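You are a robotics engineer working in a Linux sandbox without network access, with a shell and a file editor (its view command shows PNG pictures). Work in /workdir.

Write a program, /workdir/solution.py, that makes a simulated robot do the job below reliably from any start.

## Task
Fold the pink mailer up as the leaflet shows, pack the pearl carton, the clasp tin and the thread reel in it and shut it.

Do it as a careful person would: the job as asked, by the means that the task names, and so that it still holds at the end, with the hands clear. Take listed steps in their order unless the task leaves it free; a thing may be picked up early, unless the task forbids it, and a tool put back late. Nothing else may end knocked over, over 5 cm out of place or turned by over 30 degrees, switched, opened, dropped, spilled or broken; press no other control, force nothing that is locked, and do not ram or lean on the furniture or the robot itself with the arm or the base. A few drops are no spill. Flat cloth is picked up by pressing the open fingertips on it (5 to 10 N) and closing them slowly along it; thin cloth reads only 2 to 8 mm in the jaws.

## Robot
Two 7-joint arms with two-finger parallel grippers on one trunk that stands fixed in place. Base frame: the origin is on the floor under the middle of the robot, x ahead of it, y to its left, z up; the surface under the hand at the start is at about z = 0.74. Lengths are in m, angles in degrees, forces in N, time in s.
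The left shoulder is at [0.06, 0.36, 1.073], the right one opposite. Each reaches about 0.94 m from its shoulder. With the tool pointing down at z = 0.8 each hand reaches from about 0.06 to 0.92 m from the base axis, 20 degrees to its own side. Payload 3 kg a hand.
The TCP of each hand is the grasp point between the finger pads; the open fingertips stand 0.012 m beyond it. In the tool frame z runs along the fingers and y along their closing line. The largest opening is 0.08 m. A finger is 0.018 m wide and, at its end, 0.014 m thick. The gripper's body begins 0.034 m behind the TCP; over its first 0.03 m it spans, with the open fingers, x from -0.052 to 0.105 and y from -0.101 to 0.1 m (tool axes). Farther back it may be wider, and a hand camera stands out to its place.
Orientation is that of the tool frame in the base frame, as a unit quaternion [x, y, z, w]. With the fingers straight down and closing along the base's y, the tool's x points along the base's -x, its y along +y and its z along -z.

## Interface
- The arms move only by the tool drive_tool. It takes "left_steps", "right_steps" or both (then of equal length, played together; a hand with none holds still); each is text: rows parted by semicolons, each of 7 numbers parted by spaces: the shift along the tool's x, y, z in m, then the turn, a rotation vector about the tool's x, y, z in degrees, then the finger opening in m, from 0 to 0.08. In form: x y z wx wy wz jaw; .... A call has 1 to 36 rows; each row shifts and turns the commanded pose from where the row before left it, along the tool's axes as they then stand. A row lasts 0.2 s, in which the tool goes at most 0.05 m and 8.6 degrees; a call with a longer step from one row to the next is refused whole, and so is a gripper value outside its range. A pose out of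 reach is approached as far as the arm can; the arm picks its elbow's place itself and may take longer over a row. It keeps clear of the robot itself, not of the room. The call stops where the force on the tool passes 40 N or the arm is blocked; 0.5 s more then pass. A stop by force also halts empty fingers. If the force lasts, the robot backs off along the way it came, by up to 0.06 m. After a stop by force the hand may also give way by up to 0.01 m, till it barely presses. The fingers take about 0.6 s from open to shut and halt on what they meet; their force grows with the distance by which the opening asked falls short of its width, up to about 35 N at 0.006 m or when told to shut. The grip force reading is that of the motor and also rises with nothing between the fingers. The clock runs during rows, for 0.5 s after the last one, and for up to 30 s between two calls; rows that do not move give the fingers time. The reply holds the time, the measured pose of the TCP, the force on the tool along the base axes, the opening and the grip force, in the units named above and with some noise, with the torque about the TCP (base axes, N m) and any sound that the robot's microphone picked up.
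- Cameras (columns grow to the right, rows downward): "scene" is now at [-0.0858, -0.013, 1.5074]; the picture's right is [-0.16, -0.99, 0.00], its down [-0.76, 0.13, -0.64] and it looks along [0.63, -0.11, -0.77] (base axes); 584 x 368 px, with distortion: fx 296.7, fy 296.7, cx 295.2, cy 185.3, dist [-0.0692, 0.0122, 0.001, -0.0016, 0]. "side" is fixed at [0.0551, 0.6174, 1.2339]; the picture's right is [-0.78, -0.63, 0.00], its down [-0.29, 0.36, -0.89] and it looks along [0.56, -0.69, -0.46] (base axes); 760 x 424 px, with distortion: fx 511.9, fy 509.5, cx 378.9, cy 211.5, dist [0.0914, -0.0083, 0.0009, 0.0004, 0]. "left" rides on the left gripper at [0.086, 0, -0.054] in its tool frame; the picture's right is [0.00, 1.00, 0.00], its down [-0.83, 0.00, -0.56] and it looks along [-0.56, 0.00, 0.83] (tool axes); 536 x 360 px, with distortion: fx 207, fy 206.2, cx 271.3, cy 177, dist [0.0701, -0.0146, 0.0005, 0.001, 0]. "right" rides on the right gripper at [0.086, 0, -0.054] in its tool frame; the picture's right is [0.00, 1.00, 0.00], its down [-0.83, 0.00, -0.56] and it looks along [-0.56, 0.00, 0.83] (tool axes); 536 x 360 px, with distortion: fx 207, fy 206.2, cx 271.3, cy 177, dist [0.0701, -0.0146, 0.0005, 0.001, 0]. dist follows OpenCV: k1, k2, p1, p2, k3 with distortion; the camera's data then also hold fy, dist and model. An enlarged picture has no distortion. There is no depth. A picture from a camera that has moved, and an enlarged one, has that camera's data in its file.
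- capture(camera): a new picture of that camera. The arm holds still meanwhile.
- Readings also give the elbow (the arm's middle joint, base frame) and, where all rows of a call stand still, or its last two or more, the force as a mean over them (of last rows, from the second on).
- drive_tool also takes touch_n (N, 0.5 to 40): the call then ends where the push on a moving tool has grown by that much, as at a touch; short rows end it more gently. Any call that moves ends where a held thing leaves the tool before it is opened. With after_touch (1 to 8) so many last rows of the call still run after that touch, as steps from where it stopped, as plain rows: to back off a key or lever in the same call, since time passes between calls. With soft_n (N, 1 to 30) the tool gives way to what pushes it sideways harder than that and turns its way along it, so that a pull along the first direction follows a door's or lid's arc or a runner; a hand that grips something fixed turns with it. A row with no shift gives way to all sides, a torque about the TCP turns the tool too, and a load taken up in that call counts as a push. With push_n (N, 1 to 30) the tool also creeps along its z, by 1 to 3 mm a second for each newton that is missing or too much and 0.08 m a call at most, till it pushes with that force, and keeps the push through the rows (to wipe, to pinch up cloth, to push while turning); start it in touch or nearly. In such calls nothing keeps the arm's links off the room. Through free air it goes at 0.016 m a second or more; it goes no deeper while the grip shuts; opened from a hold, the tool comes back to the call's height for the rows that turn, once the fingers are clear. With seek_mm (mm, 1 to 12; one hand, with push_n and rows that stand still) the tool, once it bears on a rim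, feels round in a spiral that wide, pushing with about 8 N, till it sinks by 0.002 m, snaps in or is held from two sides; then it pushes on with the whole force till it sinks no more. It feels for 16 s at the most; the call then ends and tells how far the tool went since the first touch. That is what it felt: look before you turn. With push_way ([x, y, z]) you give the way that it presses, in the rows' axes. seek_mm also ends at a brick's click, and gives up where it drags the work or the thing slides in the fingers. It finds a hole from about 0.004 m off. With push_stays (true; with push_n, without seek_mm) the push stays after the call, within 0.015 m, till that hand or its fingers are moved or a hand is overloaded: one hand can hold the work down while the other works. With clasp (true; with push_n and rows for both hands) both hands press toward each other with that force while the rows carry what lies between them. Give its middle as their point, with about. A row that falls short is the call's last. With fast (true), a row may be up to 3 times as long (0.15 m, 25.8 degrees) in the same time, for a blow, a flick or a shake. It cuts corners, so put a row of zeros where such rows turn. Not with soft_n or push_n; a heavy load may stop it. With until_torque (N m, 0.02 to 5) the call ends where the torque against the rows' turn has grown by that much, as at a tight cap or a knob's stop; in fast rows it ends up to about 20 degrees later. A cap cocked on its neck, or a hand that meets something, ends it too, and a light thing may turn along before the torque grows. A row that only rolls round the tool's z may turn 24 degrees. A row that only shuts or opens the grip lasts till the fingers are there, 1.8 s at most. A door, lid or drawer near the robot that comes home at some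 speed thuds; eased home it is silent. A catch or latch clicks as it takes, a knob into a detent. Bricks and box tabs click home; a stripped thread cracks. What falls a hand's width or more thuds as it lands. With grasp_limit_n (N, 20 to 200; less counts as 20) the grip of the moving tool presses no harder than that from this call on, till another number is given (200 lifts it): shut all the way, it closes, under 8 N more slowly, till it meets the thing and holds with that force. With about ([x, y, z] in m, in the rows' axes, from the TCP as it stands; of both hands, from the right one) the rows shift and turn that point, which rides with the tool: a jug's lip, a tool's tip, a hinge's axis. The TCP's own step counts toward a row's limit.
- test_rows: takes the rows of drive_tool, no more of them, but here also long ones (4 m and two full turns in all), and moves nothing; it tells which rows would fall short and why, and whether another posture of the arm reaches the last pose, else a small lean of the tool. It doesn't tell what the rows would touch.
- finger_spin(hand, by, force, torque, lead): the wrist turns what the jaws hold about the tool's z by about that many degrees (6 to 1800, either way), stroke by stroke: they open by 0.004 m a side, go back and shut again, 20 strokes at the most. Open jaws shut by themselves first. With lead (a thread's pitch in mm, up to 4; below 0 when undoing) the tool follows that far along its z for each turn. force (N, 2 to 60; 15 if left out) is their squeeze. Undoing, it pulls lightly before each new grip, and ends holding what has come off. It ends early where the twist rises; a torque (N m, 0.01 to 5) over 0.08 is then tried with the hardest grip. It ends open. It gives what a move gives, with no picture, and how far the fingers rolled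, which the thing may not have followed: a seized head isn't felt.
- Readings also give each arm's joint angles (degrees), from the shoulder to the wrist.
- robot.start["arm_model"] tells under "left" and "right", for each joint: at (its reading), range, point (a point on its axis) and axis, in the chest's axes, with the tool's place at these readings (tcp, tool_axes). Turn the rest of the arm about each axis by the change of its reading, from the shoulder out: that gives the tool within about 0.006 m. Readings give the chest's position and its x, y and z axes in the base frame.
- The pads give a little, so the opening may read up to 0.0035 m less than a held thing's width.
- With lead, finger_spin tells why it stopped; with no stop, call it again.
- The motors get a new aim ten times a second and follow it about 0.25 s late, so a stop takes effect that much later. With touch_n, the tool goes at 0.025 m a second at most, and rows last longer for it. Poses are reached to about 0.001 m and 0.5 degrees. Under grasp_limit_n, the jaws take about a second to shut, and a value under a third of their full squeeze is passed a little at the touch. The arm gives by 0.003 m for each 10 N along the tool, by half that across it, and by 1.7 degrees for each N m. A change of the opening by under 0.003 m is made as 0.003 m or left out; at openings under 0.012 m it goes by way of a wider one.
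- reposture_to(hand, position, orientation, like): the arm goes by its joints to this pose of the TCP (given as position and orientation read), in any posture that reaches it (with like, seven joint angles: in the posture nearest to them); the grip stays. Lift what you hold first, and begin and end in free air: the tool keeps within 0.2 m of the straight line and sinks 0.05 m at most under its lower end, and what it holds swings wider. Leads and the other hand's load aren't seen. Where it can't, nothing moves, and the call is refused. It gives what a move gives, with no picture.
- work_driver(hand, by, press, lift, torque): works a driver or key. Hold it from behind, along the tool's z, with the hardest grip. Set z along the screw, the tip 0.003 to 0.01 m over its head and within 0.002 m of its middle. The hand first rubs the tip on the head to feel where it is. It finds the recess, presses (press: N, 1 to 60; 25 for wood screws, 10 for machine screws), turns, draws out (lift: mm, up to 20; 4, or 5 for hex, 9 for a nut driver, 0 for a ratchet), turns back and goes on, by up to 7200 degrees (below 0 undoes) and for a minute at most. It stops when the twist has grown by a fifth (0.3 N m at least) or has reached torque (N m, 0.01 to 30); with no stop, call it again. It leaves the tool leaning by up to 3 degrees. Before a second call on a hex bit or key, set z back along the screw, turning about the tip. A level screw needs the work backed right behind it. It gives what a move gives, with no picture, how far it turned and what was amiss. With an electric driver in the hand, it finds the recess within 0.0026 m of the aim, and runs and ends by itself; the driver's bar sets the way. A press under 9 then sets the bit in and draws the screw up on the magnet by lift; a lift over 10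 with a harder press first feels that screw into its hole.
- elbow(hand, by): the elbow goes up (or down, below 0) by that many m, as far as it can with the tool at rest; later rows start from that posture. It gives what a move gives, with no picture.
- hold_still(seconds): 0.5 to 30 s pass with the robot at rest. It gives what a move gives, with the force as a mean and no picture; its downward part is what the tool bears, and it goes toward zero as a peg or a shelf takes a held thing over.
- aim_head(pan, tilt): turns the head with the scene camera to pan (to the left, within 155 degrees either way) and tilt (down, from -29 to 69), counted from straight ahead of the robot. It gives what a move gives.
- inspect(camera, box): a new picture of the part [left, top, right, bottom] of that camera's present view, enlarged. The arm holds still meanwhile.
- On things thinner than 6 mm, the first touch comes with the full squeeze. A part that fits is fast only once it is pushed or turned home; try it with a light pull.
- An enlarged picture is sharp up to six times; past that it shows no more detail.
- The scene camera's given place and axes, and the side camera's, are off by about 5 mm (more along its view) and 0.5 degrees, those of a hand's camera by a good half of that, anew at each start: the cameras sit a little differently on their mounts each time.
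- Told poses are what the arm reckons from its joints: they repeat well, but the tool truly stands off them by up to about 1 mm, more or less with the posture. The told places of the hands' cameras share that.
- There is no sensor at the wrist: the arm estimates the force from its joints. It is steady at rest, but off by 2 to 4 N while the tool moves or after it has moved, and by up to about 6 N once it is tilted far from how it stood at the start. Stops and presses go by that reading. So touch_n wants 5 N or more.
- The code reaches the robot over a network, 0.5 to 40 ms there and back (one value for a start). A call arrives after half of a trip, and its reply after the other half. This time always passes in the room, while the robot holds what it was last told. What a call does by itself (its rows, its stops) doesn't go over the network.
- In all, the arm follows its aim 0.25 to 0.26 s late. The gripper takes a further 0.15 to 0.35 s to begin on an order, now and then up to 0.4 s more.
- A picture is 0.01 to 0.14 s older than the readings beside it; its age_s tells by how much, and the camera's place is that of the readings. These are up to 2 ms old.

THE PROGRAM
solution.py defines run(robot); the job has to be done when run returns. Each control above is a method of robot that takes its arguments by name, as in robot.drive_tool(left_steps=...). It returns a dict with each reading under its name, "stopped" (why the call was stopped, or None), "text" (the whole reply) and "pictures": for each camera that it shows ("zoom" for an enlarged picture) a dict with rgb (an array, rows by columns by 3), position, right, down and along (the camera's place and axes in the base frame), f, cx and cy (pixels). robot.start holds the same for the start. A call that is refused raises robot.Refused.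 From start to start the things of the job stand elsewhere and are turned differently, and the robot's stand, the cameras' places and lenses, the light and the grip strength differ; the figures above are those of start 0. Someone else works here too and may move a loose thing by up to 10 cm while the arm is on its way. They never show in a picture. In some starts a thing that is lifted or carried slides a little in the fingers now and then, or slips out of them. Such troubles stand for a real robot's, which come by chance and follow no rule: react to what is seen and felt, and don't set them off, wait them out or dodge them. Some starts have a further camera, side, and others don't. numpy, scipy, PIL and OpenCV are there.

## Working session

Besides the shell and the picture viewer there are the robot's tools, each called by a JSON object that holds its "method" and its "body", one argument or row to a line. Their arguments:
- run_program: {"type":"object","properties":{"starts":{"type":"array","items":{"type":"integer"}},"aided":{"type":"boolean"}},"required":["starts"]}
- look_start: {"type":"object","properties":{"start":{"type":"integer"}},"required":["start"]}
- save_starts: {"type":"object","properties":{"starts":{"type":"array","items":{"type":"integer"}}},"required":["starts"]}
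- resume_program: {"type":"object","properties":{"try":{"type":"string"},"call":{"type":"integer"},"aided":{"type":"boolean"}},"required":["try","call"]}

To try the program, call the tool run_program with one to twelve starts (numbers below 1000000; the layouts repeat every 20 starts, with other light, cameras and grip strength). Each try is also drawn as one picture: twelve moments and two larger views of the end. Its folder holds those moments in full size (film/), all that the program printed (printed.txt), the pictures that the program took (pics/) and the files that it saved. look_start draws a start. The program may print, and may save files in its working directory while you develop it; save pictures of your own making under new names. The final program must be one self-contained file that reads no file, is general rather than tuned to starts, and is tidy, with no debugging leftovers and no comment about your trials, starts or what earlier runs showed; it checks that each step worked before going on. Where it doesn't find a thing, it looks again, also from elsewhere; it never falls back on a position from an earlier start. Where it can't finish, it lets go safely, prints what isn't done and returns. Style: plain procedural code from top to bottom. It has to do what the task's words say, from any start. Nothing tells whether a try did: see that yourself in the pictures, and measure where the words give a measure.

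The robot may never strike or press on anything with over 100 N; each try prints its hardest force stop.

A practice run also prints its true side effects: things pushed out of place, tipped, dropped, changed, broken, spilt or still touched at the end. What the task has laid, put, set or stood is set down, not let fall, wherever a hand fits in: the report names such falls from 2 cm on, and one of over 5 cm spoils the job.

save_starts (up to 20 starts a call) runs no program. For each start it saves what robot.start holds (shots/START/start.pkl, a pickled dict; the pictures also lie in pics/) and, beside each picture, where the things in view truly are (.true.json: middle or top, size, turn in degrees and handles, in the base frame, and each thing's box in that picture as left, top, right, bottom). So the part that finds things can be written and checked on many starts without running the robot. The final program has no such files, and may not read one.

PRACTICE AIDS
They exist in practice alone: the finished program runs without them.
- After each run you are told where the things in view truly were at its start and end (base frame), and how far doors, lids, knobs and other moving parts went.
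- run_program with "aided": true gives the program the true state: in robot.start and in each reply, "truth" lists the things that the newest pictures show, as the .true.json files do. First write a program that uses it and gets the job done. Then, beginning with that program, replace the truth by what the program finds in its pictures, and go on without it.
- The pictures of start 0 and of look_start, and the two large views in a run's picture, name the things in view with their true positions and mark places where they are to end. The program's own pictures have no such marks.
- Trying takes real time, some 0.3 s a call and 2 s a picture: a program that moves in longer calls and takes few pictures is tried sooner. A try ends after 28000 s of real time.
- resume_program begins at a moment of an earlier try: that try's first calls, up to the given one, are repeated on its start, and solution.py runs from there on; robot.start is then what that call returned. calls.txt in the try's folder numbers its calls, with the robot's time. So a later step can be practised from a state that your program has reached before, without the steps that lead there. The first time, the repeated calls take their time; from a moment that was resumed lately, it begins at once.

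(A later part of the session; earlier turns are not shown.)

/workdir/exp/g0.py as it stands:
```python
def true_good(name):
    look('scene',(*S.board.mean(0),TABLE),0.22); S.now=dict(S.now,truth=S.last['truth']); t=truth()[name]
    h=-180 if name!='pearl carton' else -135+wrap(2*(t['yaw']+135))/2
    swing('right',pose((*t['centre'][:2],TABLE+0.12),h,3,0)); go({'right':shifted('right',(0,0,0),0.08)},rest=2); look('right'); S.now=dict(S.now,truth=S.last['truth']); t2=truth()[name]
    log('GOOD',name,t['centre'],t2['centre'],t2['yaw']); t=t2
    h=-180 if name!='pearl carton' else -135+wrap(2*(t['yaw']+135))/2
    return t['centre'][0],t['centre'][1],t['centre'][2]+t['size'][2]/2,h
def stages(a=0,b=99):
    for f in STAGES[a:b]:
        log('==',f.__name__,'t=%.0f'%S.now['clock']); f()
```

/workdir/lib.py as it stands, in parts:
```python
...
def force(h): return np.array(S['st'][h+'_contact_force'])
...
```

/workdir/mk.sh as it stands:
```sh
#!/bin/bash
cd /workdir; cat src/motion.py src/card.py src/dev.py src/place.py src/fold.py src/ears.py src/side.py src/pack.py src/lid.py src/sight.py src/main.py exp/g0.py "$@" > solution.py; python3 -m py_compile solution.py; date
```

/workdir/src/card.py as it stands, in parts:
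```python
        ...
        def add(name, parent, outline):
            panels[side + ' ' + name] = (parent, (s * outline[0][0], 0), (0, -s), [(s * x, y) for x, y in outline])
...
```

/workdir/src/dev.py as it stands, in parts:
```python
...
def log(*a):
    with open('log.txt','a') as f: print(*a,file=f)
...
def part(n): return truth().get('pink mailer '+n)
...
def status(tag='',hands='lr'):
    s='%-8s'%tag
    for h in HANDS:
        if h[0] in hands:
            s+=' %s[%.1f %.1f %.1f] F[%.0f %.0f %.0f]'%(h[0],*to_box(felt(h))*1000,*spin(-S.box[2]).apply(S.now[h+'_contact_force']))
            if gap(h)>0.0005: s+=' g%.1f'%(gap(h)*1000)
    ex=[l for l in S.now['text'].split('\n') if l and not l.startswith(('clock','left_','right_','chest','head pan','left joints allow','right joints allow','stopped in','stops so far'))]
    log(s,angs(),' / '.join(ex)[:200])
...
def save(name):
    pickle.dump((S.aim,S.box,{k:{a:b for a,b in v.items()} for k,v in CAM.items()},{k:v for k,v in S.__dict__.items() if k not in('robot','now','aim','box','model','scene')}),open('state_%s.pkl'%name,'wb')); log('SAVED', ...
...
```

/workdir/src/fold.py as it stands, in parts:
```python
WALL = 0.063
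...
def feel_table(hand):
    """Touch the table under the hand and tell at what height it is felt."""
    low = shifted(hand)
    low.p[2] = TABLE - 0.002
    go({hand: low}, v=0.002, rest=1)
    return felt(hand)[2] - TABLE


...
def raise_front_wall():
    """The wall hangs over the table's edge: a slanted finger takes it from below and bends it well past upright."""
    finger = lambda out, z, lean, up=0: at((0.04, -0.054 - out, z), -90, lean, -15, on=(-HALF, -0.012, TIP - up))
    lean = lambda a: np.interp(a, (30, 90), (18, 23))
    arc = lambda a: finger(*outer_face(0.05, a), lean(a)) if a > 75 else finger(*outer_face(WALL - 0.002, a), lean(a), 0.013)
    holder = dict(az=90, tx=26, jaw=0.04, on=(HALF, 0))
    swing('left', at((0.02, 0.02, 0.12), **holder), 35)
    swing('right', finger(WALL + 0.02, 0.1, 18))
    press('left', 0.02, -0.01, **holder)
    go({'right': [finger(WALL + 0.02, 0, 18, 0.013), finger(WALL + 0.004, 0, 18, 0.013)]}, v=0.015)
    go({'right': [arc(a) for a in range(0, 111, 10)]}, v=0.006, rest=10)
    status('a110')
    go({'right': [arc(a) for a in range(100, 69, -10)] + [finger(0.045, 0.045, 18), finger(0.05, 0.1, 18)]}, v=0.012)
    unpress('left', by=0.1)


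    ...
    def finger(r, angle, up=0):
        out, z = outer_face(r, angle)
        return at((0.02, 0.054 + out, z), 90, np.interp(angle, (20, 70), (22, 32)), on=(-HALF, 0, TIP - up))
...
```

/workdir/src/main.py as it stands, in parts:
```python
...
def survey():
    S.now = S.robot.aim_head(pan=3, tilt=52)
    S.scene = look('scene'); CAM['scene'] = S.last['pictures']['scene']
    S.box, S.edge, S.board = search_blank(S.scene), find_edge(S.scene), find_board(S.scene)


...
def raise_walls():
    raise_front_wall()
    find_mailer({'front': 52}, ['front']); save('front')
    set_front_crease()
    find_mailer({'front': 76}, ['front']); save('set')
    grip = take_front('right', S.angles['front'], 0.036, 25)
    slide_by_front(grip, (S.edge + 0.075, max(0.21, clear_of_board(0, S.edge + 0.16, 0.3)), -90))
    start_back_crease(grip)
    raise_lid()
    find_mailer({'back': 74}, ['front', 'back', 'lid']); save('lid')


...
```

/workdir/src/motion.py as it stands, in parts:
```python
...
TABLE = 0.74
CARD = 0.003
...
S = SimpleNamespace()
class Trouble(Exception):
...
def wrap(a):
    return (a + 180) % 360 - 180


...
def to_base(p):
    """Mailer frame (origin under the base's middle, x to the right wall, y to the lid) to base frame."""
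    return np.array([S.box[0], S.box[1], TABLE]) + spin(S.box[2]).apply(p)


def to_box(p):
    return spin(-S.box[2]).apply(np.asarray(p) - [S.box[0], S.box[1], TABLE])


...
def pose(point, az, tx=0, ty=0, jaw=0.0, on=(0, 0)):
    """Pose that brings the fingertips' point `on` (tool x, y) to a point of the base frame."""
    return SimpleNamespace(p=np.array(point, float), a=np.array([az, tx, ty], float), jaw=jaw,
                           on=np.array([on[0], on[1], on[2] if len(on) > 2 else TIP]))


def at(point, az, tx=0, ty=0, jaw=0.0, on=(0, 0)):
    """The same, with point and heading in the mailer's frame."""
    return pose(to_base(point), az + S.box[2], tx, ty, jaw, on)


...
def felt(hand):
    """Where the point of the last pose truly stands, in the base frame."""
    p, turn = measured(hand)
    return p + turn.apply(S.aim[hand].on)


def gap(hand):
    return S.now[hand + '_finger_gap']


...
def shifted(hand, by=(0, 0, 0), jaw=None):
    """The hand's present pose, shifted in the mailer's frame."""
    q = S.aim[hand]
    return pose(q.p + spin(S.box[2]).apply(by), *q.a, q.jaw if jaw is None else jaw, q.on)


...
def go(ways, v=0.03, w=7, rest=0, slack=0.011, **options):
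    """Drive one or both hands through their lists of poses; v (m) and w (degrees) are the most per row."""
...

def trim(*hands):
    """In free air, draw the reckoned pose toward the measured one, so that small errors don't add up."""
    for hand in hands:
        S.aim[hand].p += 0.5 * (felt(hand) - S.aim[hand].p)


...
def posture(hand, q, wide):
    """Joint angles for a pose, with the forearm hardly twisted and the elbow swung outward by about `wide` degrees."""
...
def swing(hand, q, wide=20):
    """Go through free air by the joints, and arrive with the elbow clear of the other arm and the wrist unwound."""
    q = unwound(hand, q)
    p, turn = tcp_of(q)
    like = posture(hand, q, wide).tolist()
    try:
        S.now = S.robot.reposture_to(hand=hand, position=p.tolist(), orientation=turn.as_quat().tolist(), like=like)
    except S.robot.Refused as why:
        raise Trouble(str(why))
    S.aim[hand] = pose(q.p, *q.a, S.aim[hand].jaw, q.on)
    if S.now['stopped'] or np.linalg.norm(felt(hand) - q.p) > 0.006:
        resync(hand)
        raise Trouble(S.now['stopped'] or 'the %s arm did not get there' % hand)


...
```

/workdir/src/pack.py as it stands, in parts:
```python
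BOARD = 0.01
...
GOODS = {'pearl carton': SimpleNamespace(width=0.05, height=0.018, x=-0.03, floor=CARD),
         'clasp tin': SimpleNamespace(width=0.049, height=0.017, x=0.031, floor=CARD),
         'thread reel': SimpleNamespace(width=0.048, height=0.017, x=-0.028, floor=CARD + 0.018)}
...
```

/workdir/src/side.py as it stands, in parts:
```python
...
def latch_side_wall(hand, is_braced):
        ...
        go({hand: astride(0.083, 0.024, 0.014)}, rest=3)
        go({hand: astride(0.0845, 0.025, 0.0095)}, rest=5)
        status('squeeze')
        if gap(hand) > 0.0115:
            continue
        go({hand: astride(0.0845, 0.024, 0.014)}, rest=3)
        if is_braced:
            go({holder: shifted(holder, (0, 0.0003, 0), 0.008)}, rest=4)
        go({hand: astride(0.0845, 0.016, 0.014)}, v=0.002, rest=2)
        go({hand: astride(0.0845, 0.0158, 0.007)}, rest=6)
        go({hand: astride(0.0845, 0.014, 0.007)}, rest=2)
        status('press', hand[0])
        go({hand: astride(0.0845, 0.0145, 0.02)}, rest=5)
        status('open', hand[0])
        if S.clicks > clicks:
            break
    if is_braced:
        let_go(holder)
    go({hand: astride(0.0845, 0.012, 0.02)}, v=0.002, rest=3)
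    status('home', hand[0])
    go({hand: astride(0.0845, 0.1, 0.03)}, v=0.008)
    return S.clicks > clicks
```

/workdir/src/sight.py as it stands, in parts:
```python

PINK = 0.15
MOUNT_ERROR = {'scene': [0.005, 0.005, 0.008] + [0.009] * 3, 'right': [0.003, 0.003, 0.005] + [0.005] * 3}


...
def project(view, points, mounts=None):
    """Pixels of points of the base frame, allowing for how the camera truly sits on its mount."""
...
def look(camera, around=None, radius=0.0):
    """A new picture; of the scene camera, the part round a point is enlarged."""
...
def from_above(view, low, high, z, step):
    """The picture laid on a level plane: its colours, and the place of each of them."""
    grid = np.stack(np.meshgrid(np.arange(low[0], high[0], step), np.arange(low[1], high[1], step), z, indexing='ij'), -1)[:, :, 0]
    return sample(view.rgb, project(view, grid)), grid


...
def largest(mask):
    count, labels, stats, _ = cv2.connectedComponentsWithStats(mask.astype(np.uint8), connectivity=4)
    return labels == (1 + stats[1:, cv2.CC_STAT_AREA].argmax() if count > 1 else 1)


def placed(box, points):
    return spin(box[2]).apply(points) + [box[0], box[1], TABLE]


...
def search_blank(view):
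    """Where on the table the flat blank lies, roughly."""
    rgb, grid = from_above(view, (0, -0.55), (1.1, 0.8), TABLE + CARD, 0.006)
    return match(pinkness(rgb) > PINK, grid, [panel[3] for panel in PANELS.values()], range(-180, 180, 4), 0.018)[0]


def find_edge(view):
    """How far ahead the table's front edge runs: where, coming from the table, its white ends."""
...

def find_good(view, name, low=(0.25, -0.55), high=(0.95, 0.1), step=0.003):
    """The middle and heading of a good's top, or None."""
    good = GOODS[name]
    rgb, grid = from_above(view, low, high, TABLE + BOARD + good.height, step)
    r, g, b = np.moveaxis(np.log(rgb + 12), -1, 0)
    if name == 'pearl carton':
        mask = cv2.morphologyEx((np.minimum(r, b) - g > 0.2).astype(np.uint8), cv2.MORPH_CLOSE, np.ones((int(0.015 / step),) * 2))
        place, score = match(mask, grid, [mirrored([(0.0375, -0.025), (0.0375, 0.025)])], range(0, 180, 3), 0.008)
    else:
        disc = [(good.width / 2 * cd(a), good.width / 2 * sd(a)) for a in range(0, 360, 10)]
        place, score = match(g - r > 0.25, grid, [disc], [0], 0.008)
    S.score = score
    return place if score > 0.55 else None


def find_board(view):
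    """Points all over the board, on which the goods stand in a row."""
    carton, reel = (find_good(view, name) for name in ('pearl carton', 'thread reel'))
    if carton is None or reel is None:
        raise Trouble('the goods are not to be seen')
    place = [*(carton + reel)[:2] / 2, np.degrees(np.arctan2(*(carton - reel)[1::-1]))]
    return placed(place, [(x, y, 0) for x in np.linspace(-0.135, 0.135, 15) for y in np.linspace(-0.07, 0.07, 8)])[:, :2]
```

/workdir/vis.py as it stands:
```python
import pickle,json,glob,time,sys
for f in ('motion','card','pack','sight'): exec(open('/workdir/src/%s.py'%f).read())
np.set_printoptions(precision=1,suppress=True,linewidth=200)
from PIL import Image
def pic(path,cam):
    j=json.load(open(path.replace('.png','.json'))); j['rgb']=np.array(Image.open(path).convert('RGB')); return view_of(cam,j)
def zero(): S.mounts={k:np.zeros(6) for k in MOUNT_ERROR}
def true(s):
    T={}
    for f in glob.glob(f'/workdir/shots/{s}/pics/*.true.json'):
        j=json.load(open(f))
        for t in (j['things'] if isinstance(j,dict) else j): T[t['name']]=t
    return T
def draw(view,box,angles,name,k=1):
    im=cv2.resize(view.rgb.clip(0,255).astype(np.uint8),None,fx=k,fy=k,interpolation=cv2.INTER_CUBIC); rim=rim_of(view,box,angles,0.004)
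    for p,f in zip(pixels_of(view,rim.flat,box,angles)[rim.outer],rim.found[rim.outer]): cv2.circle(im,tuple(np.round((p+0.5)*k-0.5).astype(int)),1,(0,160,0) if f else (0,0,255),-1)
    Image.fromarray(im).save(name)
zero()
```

View /workdir/pics/a.png

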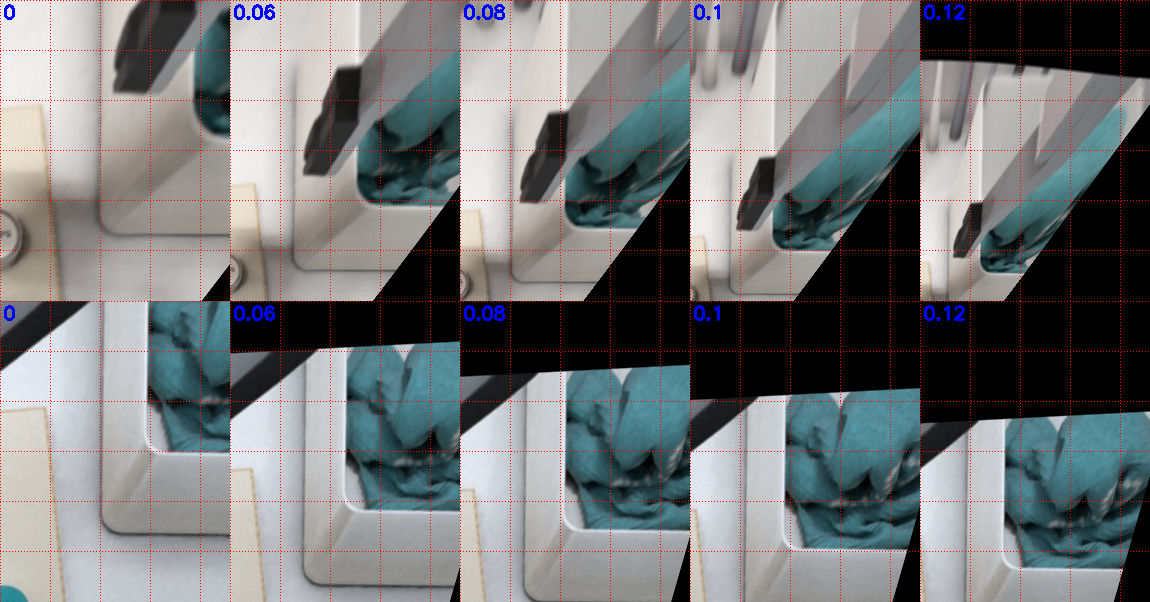

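```bash
cd /workdir && python3 - <<'E'
s=open('src/sight.py').read()
a=s.index('def find_good'); b=s.index('def find_board')
s=s[:a]+'''def colour_of(name, rgb):
    """Where a picture has the colour of this good: purple, teal or (the tin) none to speak of."""
    r, g, b = np.moveaxis(np.log(rgb + 12), -1, 0)
    purple, teal = (np.minimum(r, b) - g > 0.1) & (b - r > -0.06), g - r > 0.25
    return {'pearl carton': purple, 'thread reel': teal, 'clasp tin': ~purple & ~teal & (r - g < 0.2) & (rgb.min(2) > 0)}[name]


def edge_field(rgb):
    """For each pixel, the doubled direction of the edge there as a complex number; its length goes to 1 with the contrast."""
    light = np.log(rgb + 12)
    slope = cv2.Sobel(light, -1, 0, 1, scale=0.125) + 1j * cv2.Sobel(light, -1, 1, 0, scale=0.125)
    return (slope ** 2).sum(2) / ((np.abs(slope) ** 2).sum(2) + 0.05 ** 2)


def outlines_of(name, yaw):
    """Points along the edges on a good's top as complex numbers, and the doubled direction across the edge at each."""
    if name == 'pearl carton':
        long, short = np.arange(-0.0375, 0.0376, 0.0005), np.arange(-0.025, 0.0251, 0.0005)
        points = np.r_[long - 0.025j, 0.0375 + 1j * short, 0.025j - long, -0.0375 - 1j * short]
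        across = np.tile(np.r_[-np.ones(len(long)), np.ones(len(short))], 2)
        return points * np.exp(1j * np.radians(yaw)), across * np.exp(2j * np.radians(yaw))
    ring = np.exp(1j * np.radians(np.arange(360)))
    radii = (0.0245, 0.02) if name == 'clasp tin' else (0.024,)
    return np.concatenate([r * ring for r in radii]), np.tile(ring ** 2, len(radii))


def find_good(view, name, around, radius, floors=(0, BOARD), step=0.002):
    """The middle of a good's top and its heading, told by its edges and its colour; None if it is not there."""
    best, half = SimpleNamespace(score=0), int(0.05 / step)
    for floor in floors:
        low, high = np.subtract(around[:2], radius), np.add(around[:2], radius)
        rgb, grid = from_above(view, low, high, TABLE + floor + GOODS[name].height, step / 2)
        rgb, grid = cv2.GaussianBlur(rgb, (0, 0), 0.6)[::2, ::2], grid[::2, ::2]
        edges, colour = edge_field(rgb), colour_of(name, rgb).astype(np.float32)
        for yaw in range(0, 180, 4) if name == 'pearl carton' else [0]:
            points, across = outlines_of(name, yaw)
            cells = np.round(np.c_[points.imag, points.real] / step).astype(np.int32) + half
            line, face = np.zeros((2 * half + 1,) * 2, complex), np.zeros((2 * half + 1,) * 2, np.float32)
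            np.add.at(line, (cells[:, 1], cells[:, 0]), across / len(across))
            cv2.fillConvexPoly(face, cv2.convexHull(cells), 1)
            sharp = cv2.filter2D(edges.real.copy(), -1, line.real.copy()) + cv2.filter2D(edges.imag.copy(), -1, line.imag.copy())
            score = sharp * np.clip(cv2.filter2D(colour, -1, face / face.sum()) * 2 - 0.4, 0, 1)
            if score.max() > best.score:
                best = SimpleNamespace(score=score.max(), top=grid.reshape(-1, 3)[score.argmax()], yaw=yaw)
    return best


'''+s[b:]
open('src/sight.py','w').write(s)
E
cat > /tmp/t.py <<'E'
exec(open('/workdir/vis.py').read())
def test(v,T,tag,**k):
    o=[]
    for n in GOODS:
        if n not in T: o.append('-'); continue
        c=np.array(T[n]['centre'])+[0,0,0.009]; u=project(v,c); h,w=v.rgb.shape[:2]
        vis=20<u[0]<w-20 and 20<u[1]<h-20
        t=time.time(); g=find_good(v,n,np.array(T.get('clasp tin',T[n])['centre']),0.2,**k)
        o.append('%-30s'%('%s%.2f %s %s'%('' if vis else '(out)',g.score,np.round((g.top-c)*1000).astype(int).tolist() if g.score else '',int(wrap(2*(g.yaw-T[n]['yaw']))/2) if n[0]=='p' and g.score else '')))
    print(tag,*o)
for s in range(20):
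    v=pic(glob.glob(f'shots/{s}/pics/*right.png')[0],'right'); test(v,true(s),'%2d h%.2f'%(s,v.position[2]-TABLE))
for n in ('284_right','296_right','308_right'): test(pic(f'runs/085_start0/pics/{n}.png','right'),true(0),n)
for n in ('281_zoom','305_zoom','002_scene'): test(pic(f'runs/085_start0/pics/{n}.png','scene'),true(0),n)
E
time python3 /tmp/t.py
```

```text
 0 h0.30 0.88 [9, -2, -10] 0            0.82 [2, -4, 0]                0.90 [4, 0, -10]              
 1 h0.35 (out)0.08 [22, -6, -10] 87     (out)0.41 [192, -98, 0]        (out)0.28 [183, -236, 0]      
 2 h0.39 0.89 [8, 3, -10] -1            0.76 [0, 0, 0]                 0.85 [4, 4, -10]              
 3 h0.31 0.12 [2, 0, -10] 3             (out)0.54 [2, 0, -10]          (out)0.38 [246, -222, -10]    
 4 h0.32 0.85 [2, 3, -10] -1            0.73 [4, -4, 0]                (out)0.00                     
 5 h0.37 (out)0.06 [42, -16, -10] 89    (out)0.27 [38, -118, -10]      (out)0.02 [-1, 3, -10]        
 6 h0.37 0.73 [6, 0, -10] -2            0.86 [-78, 4, -10]             0.47 [224, -163, -10]         
 7 h0.29 (out)0.00                      (out)0.42 [170, -92, 0]        0.75 [3, -2, -10]             
 8 h0.32 0.86 [2, 0, -10] 0             0.86 [4, 2, -10]               0.94 [1, 3, -10]              
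 9 h0.37 0.88 [-1, -2, -10] 2           0.80 [-4, -2, -10]             0.86 [-3, 0, 0]               
10 h0.37 0.86 [-2, 1, 0] 0              0.75 [4, 2, -10]               0.90 [6, 4, -10]              
11 h0.32 (out)0.00                      0.62 [0, -4, 0]                0.92 [3, 3, -10]              
12 h0.38 0.85 [4, 0, -10] 0             0.74 [2, 0, -10]               0.92 [-4, -2, 0]              
13 h0.36 (out)0.00                      (out)0.31 [36, 168, -10]       (out)0.00                     
14 h0.34 0.08 [5, 3, -10] 1             0.68 [0, 0, 0]                 0.92 [1, 6, -10]              
15 h0.31 (out)0.00                      0.65 [0, 2, -10]               0.94 [1, 7, -10]              
16 h0.31 (out)0.00                      (out)0.49 [176, -94, 0]        (out)0.06 [201, -100, 0]      
17 h0.38 0.85 [-3, 2, 0] 1              0.73 [-4, 2, 0]                0.91 [0, 2, -10]              
18 h0.33 0.66 [-3, 1, -10] 1            0.83 [-2, -4, 0]               0.93 [-6, -2, 0]              
19 h0.35 0.82 [2, 8, -10] 0             0.78 [4, 8, -10]               0.90 [8, 6, -10]              
284_right 0.51 [1, 0, 0] 0               0.72 [2, 0, 0]                 0.95 [-10, 6, -10]            
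296_right 0.00                           0.78 [0, -2, 0]                0.73 [4, -2, -10]             
308_right 0.00                           0.38 [198, -154, 0]            0.95 [4, -2, -10]             
281_zoom 0.86 [11, -10, -10] 0          0.85 [2, -6, 0]                0.95 [2, -4, 0]               
305_zoom 0.00                           0.34 [-118, 32, -10]           0.95 [10, -8, -10]            
002_scene 0.79 [1, -2, 0] 0              0.57 [14, -8, -10]             0.82 [10, -6, -10]            
real	0m16.669s
user	0m16.095s
sys	0m0.788s
```

```bash
cd /workdir && cat > /tmp/t.py <<'E'
exec(open('/workdir/vis.py').read())
ims=[]
for s in (3,6,14,18,0):
    v=pic(glob.glob(f'shots/{s}/pics/*right.png')[0],'right'); T=true(s); c=np.array(T['clasp tin']['centre'])
    rgb,_=from_above(v,c[:2]-0.13,c[:2]+0.13,0.767,0.001); ims.append(rgb.clip(0,255).astype(np.uint8))
    for n in GOODS:
        c=np.array(T[n]['centre']); rgb,_=from_above(v,c[:2]-0.018,c[:2]+0.018,0.767,0.002); L=np.log(rgb.reshape(-1,3)+12)
        print(s,n[:5],np.median(rgb.reshape(-1,3),0),np.round(np.percentile(L[:,0]-L[:,1],(20,50,80))*100),np.round(np.percentile(L[:,2]-L[:,1],(20,50,80))*100),end=' | ')
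    print()
Image.fromarray(np.hstack([i[:259,:259] for i in ims])).save('pics/a.png')
E
python3 /tmp/t.py
```

```text
3 pearl [105.8  75.4  98.6] [20. 27. 33.] [12. 21. 27.] | 3 clasp [210.5 216.9 224.8] [-4. -3. -2.] [2. 4. 5.] | 3 threa [0. 0. 0.] [0. 0. 0.] [0. 0. 0.] | 
6 pearl [107.6  71.  101.3] [26. 36. 41.] [19. 31. 36.] | 6 clasp [207.8 205.1 198.3] [-1.  1.  1.] [-4. -3. -1.] | 6 threa [151.5 178.8 184.3] [-24. -15.  -9.] [2. 3. 4.] | 
14 pearl [106.8  71.   98. ] [24. 36. 42.] [17. 28. 35.] | 14 clasp [201.3 199.8 193.4] [-1.  1.  1.] [-4. -3. -0.] | 14 threa [104.6 150.5 153.1] [-39. -32. -23.] [1. 2. 2.] | 
18 pearl [127.6 105.4 124.9] [13. 17. 23.] [10. 15. 20.] | 18 clasp [188.8 186.6 183.1] [-0.  1.  2.] [-3. -1.  1.] | 18 threa [37.  80.3 79.3] [-66. -62. -35.] [-1.  0.  1.] | 
0 pearl [141.5 100.2 142.8] [23. 31. 37.] [23. 32. 38.] | 0 clasp [242.5 247.  245.8] [-2. -1. -1.] [-1. -0.  0.] | 0 threa [ 64.7 150.5 156.4] [-80. -72. -51.] [3. 4. 4.] | 
```

View /workdir/pics/a.png

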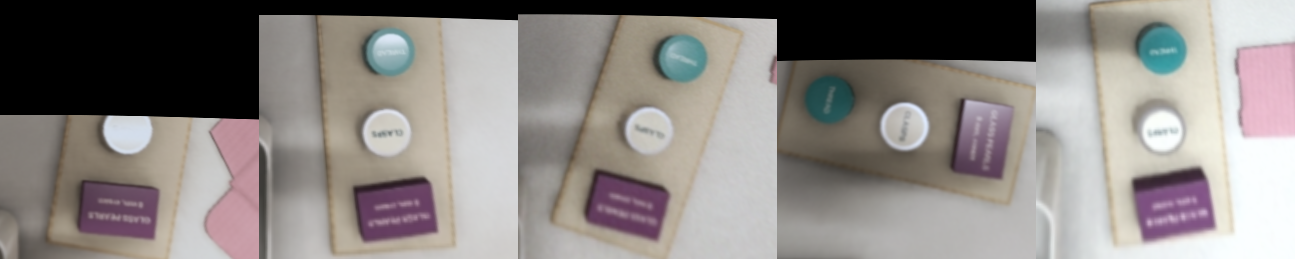

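```bash
cd /workdir && python3 - <<'E'
s=open('src/sight.py').read()
a=s.index('def colour_of'); b=s.index('def edge_field')
s=s[:a]+'''def colour_of(name, rgb):
    """Where a picture has the colour of this good, be it ever so pale with glare: purple, teal or (the tin) none to speak of."""
    r, g, b = np.moveaxis(np.log(rgb + 12), -1, 0)
    return {'pearl carton': (r - g > 0.05) & (b - g > 0.55 * (r - g)), 'thread reel': (g - r > 0.08) & (b - g < 0.6 * (g - r)),
            'clasp tin': (np.abs(r - g) < 0.08) & (rgb.min(2) > 0)}[name]


'''+s[b:]
a=s.index('def find_good'); b=s.index('def find_board')
s=s[:a]+'''def find_good(view, name, around, radius, floor=BOARD, step=0.002):
    """The middle of a good's top and its heading, told by its edges and its colour; None if it is not to be seen."""
    low, high = np.subtract(around[:2], radius), np.add(around[:2], radius)
    rgb, grid = from_above(view, low, high, TABLE + floor + GOODS[name].height, step / 2)
    rgb, grid = cv2.GaussianBlur(rgb, (0, 0), 0.6)[::2, ::2], grid[::2, ::2].reshape(-1, 3)
    edges, colour = edge_field(rgb), colour_of(name, rgb).astype(np.float32)
    half, found, best = int(0.05 / step), None, GOOD_SEEN
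    for yaw in range(0, 180, 4) if name == 'pearl carton' else [0]:
        points, across = outlines_of(name, yaw)
        cells = np.round(np.c_[points.imag, points.real] / step).astype(np.int32) + half
        line, face = np.zeros((2 * half + 1,) * 2, complex), np.zeros((2 * half + 1,) * 2, np.float32)
        np.add.at(line, (cells[:, 1], cells[:, 0]), across / len(across))
        cv2.fillConvexPoly(face, cv2.convexHull(cells), 1)
        sharp = sum(cv2.filter2D(part(edges).copy(), -1, part(line).copy()) for part in (np.real, np.imag))
        score = sharp * np.clip(2 * cv2.filter2D(colour, -1, face / face.sum()) - 0.4, 0, 1)
        if score.max() > best:
            found, best = np.array([*grid[score.argmax(), :2], yaw]), score.max()
    S.score = best
    return found


'''+s[b:]
s=s.replace("PINK = 0.15\n","PINK = 0.15\nGOOD_SEEN = 0.55\n")
open('src/sight.py','w').write(s)
E
cat > /tmp/t.py <<'E'
exec(open('/workdir/vis.py').read())
GOOD_SEEN=0
def test(v,T,wide):
    o=''
    for n in GOODS:
        if n not in T: o+='%-20s'%'-'; continue
        c=np.array(T[n]['centre'])+[0,0,0.009]; u=project(v,c); h,w=v.rgb.shape[:2]
        vis=20<u[0]<w-20 and 20<u[1]<h-20
        g=find_good(v,n,*(((0.58,-0.2),0.32) if wide else (np.array(T.get('clasp tin',T[n])['centre']),0.2)))
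        o+='%-20s'%('%s%.2f %s %s'%('' if vis else 'o',S.score,'%d,%d'%tuple(np.round((g[:2]-c[:2])*1000)) if g is not None else '',int(wrap(2*(g[2]-T[n]['yaw']))/2) if n[0]=='p' and g is not None else ''))
    return o
for s in range(20):
    print('%2d'%s,test(pic(glob.glob(f'shots/{s}/pics/*right.png')[0],'right'),true(s),0),'|',test(pic(glob.glob(f'shots/{s}/pics/*scene.png')[0],'scene'),true(s),1))
for n in ('284_right','296_right','308_right'): print(n,test(pic(f'runs/085_start0/pics/{n}.png','right'),true(0),0))
for n in ('281_zoom','305_zoom'): print(n,test(pic(f'runs/085_start0/pics/{n}.png','scene'),true(0),1))
E
time python3 /tmp/t.py
```

```text
 0 0.88 1,-6 0         0.82 2,-4           0.88 -4,-8           | 0.79 4,-4 0         0.58 7,-6           0.81 5,-4           
 1 o0.26 24,-10 87     o0.41 192,-98       o0.28 183,-236       | 0.74 -1,0 -1        0.70 1,0            0.82 4,-2           
 2 0.88 2,1 -1         0.76 0,0            0.85 2,2             | 0.77 3,0 -1         0.57 3,1            0.82 -5,-1          
 3 0.84 -2,-4 -1       o0.54 2,-2          o0.35 234,-222       | 0.78 -3,13 -1       0.72 -1,13          0.85 -7,15          
 4 0.85 0,-3 -1        0.73 4,-4           o0.00                | 0.80 -3,8 -1        0.70 -1,7           0.82 -1,5           
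 5 o0.06 44,-14 89     o0.27 40,-114       o0.17 1,-1           | 0.73 7,-9 -3        0.68 9,-9           0.82 10,-10         
 6 0.88 2,-4 2         0.73 2,-4           0.89 2,-1            | 0.82 3,-6 -2        0.67 5,-8           0.85 5,-9           
 7 o0.00               o0.42 170,-92       0.84 1,-4            | 0.85 5,-6 -1        0.70 6,-5           0.84 7,-9           
 8 0.84 -8,-4 0        0.84 -4,-4          0.92 -3,-3           | 0.77 4,7 0          0.65 6,7            0.81 3,6            
 9 0.85 -5,0 2         0.78 -6,0           0.86 -3,0            | 0.82 7,2 -2         0.83 10,2           0.87 9,0            
10 0.86 -2,1 0         0.73 0,0            0.88 0,2             | 0.79 -11,-6 0       0.67 -7,-3          0.82 -7,-5          
11 o0.00               0.62 0,-4           0.89 -1,-1           | 0.71 6,5 -1         0.58 7,5            0.75 6,4            
12 0.86 -4,-2 0        0.72 -4,0           0.92 -4,-2           | 0.79 0,2 0          0.64 2,0            0.83 -4,-2          
13 o0.00               o0.31 38,160        o0.18 8,-5           | 0.79 -3,2 -1        0.68 1,0            0.83 1,-1           
14 0.84 -3,-1 1        0.68 0,0            0.90 1,2             | 0.78 14,11 1        0.68 13,12          0.81 12,10          
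15 o0.00               0.64 4,0            0.91 -1,1            | 0.82 0,-6 2         0.66 2,-2           0.80 3,-3           
16 o0.00               o0.49 176,-94       o0.08 201,-100       | 0.84 -8,8 1         0.67 -6,8           0.81 -7,8           
17 0.85 -3,2 1         0.73 -4,2           0.90 -10,4           | 0.78 -6,0 1         0.55 1,0            0.75 -7,0           
18 0.82 -3,-3 1        0.83 -2,-4          0.93 -6,-2           | 0.81 -1,-1 1        0.79 0,-2           0.76 2,-2           
19 0.79 0,6 0          0.75 0,6            0.89 2,6             | 0.83 5,4 0          0.69 7,0            0.82 5,2            
284_right 0.76 1,0 0          0.72 2,0            0.91 0,0            
296_right 0.00                0.78 0,-2           0.66 0,0            
308_right 0.00                0.38 198,-154       0.92 0,-2           
281_zoom 0.86 2,-6 0         0.86 3,-6           0.94 1,-4           
305_zoom 0.00                0.44 221,-120       0.94 3,-4           
real	0m30.479s
user	0m29.428s
sys	0m1.137s
```

```bash
cd /workdir && cat > src/pack.py <<'E'

BOARD = 0.01
GRIP_ABOVE = 0.006
GOODS = {'pearl carton': SimpleNamespace(width=0.05, height=0.018, x=-0.03, floor=CARD),
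         'clasp tin': SimpleNamespace(width=0.049, height=0.017, x=0.031, floor=CARD),
         'thread reel': SimpleNamespace(width=0.048, height=0.017, x=-0.028, floor=CARD + 0.018)}
LOOKOUTS = ((0.5, -0.2, -180), (0.62, -0.2, -180), (0.45, -0.2, 0), (0.5, -0.1, -90))


def hand_view():
    S.now = S.robot.hold_still(seconds=0.5)
    return look('right')


def search_good(name):
    """Look for a good all over its part of the table: with the head, then with the hand from one place after another."""
    middle = (S.edge + 0.27, -0.15, TABLE)
    place = find_good(look('scene', middle, 0.36), name, middle, 0.33)
    for x, y, az in LOOKOUTS:
        if place is None:
            swing('right', pose((x, y, TABLE + 0.26), az))
            place = find_good(hand_view(), name, middle, 0.33)
    if place is None:
        raise Trouble('the %s is not to be seen' % name)
    return place


def over_good(name, place, z, jaw, turn=0):
    """The jaws across a good. The hand's camera is kept to the side of the table that is free."""
    heading = -150 + wrap(2 * (place[2] + 150)) / 2 if name == 'pearl carton' else -225 + turn
    return pose((*place[:2], TABLE + z), heading, -4, 0, jaw)


def take_good(name, turn):
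    """Hover over a good till the hand's camera has it right below, feel for the floor beside it, and grip it."""
    good, place = GOODS[name], S.places[name]
    wide = good.width + 0.02
    for _ in range(4):
        swing('right', over_good(name, place, 0.12, wide, turn), 0)
        go({'right': over_good(name, place, 0.12, wide, turn)}, rest=2)
        seen = find_good(look('right'), name, place, 0.16); log('GOOD', name, '%.2f' % S.score, place * [1000, 1000, 1], seen if seen is None else seen * [1000, 1000, 1], good_truth(name))
        last, place = place, search_good(name) if seen is None else seen
        S.places[name] = place
        if seen is not None and np.linalg.norm(place[:2] - last[:2]) < 0.03:
            break
    over = lambda z, jaw: over_good(name, place, z, jaw, turn)
    go({'right': over(0.042, wide)}, v=0.02)
    go({'right': over(BOARD + GRIP_ABOVE, wide)}, v=0.004, touch_n=8)
    go({'right': over(GRIP_ABOVE, wide)}, v=0.003, rest=1)
    floor = BOARD * (felt('right')[2] > TABLE + GRIP_ABOVE + 0.002)
    status('floor', 'r')
    go({'right': over(floor + GRIP_ABOVE, wide)})
    go({'right': over(floor + GRIP_ABOVE, 0)}, rest=7, grasp_limit_n=20)
    status('grip', 'r')
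    if abs(gap('right') + 0.001 - good.width) > 0.004:
        raise Trouble('the %s is not in the jaws' % name)


def put_good(name):
    """Carry the good low over the table and over the side wall, and let it go as deep down as the hand fits in."""
    good = GOODS[name]
    inside = lambda z, jaw=0.0, out=good.x: at((out, 0, z), -90, 2, 0, jaw)
    low, wide = max(0.0225, good.floor + GRIP_ABOVE + 0.003), good.width + 0.008
    S.carrying = True
    go({'right': [shifted('right', (0, 0, 0.034)), inside(0.05, out=0.24), inside(0.095, out=0.15), inside(0.095), inside(low + 0.01)]}, v=0.02)
    go({'right': inside(low)}, v=0.004, rest=1)
    S.carrying = False
    status('low', 'r')
    go({'right': inside(low, wide)}, rest=4)


def lies_inside(name):
    """Look down into the box."""
    go({'right': at((0, -0.005, 0.125), -90, 2, 0, 0.07)}, v=0.02, rest=2)
    view = look('right')
    places = [find_good(view, name, to_base((0, 0, 0)), 0.12, floor) for floor in {CARD, GOODS[name].floor}]
    log('INSIDE', name, '%.2f' % S.score, [to_box((*p[:2], 0)) * 1000 for p in places if p is not None], good_truth(name))
    go({'right': shifted('right', (0.2, 0, 0))})
    return any(place is not None and (np.abs(to_box((*place[:2], 0))[:2]) < (0.07, 0.04)).all() for place in places)


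def pack(name):
    for turn in (0, 45, 90, 0):
        try:
            take_good(name, turn)
            put_good(name)
        except Trouble as why:
            print('With the %s: %s' % (name, why)); log('RETRY', why)
            S.carrying = False
            go({'right': shifted('right', jaw=GOODS[name].width + 0.012)}, rest=4, slack=0.03)
        go({'right': shifted('right', (0, 0, max(0, TABLE + 0.12 - S.aim['right'].p[2])))}, v=0.02)
        if lies_inside(name):
            return
        S.places[name] = search_good(name)
    raise Trouble('the %s could not be packed' % name)
E
python3 - <<'E'
import re
def sub(f,a,b):
    s=open(f).read(); assert a in s,(f,a); open(f,'w').write(s.replace(a,b,1))
s=open('src/sight.py').read(); s=s[:s.index('def find_board')]+'''def board_under(places):
    """Points all over the board, on which the goods stand in a row."""
    points = np.array([place[:2] for place in places])
    along = np.linalg.svd(points - points.mean(0))[2][0]
    board = [*points.mean(0), np.degrees(np.arctan2(*along[::-1]))]
    return placed(board, [(x, y, 0) for x in np.linspace(-0.135, 0.135, 15) for y in np.linspace(-0.065, 0.065, 8)])[:, :2]
'''
s=s.replace('GOOD_SEEN = 0.55','GOOD_SEEN = 0.52')
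s=re.sub(r'def largest.*?\n\n\n','',s,flags=re.S,count=1)
open('src/sight.py','w').write(s)
sub('src/main.py',"    S.box, S.edge, S.board = search_blank(S.scene), find_edge(S.scene), find_board(S.scene)\n","    S.box, S.edge = search_blank(S.scene), find_edge(S.scene)\n    S.places = {name: search_good(name) for name in GOODS}\n    S.board = board_under(S.places.values())\n")
sub('src/main.py',"(S.edge + 0.075, max(0.21","(np.clip(0.4, S.edge + 0.03, S.edge + 0.075), max(0.21")
sub('src/fold.py',"swing('right', finger(WALL + 0.02, 0.1, 18))\n","swing('right', finger(WALL + 0.02, 0.1, 18), -10)\n")
s=open('src/fold.py').read()
s=s.replace("""    swing('left', at((0.02, 0.02, 0.12), **holder), 35)
    swing('right', finger(WALL + 0.02, 0.1, 18), -10)
""","""    swing('right', finger(WALL + 0.02, 0.1, 18), -10)
    swing('left', at((0.02, 0.02, 0.12), **holder), 35)
""")
s=re.sub(r'def feel_table.*?\n\n\n','',s,flags=re.S,count=1); open('src/fold.py','w').write(s)
sub('src/motion.py','''    like = posture(hand, q, wide).tolist()
    try:
        S.now = S.robot.reposture_to(hand=hand, position=p.tolist(), orientation=turn.as_quat().tolist(), like=like)
    except S.robot.Refused as why:
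        raise Trouble(str(why))
''','''    for more in (0, -20, 20, None):
        if more is None:
            raise Trouble('the %s arm finds no way' % hand)
        try:
            like = posture(hand, q, wide + more).tolist()
            S.now = S.robot.reposture_to(hand=hand, position=p.tolist(), orientation=turn.as_quat().tolist(), like=like)
            break
        except S.robot.Refused:
            log('REFUSED', hand, np.round(like)); continue
''')
sub('src/motion.py','def trim(','''def bear(hand, force):
    """Lower the hand till it presses with about this force."""
    for _ in range(3):
        missing = force - S.now[hand + '_contact_force'][2]
        if missing > 1.5:
            go({hand: shifted(hand, (0, 0, -min(missing / 3000, 0.006)))}, v=0.002, rest=3, slack=0.02)


def trim(''')
sub('src/side.py','''        go({hand: astride(0.0845, 0.016, 0.014)}, v=0.002, rest=2)
        go({hand: astride(0.0845, 0.0158, 0.007)}, rest=6)
        go({hand: astride(0.0845, 0.014, 0.007)}, rest=2)
        status('press', hand[0])
        go({hand: astride(0.0845, 0.0145, 0.02)}, rest=5)
''','''        go({hand: astride(0.0845, 0.019, 0.014)}, v=0.002, rest=2)
        go({hand: astride(0.0845, 0.0188, 0.007)}, rest=6)
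        bear(hand, 22)
        status('press', hand[0])
        go({hand: shifted(hand, (0, 0, 0.0003), 0.02)}, rest=5, slack=0.02)
''')
sub('src/side.py',"    go({hand: astride(0.0845, 0.012, 0.02)}, v=0.002, rest=3)\n","    bear(hand, 27)\n")
s=open('exp/g0.py').read(); s='''def good_truth(name):
    t={x['name']:x for x in S.last.get('truth',[])}.get(name) if isinstance(S.last.get('truth',[]),list) else {x['name']:x for x in S.last['truth']['things']}.get(name)
    return t and (np.array(t['centre'])*1000,t['yaw'])
'''+s[s.index('def stages'):]; open('exp/g0.py','w').write(s)
E
./mk.sh exp/all.py
```

```text
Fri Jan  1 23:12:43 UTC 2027
```

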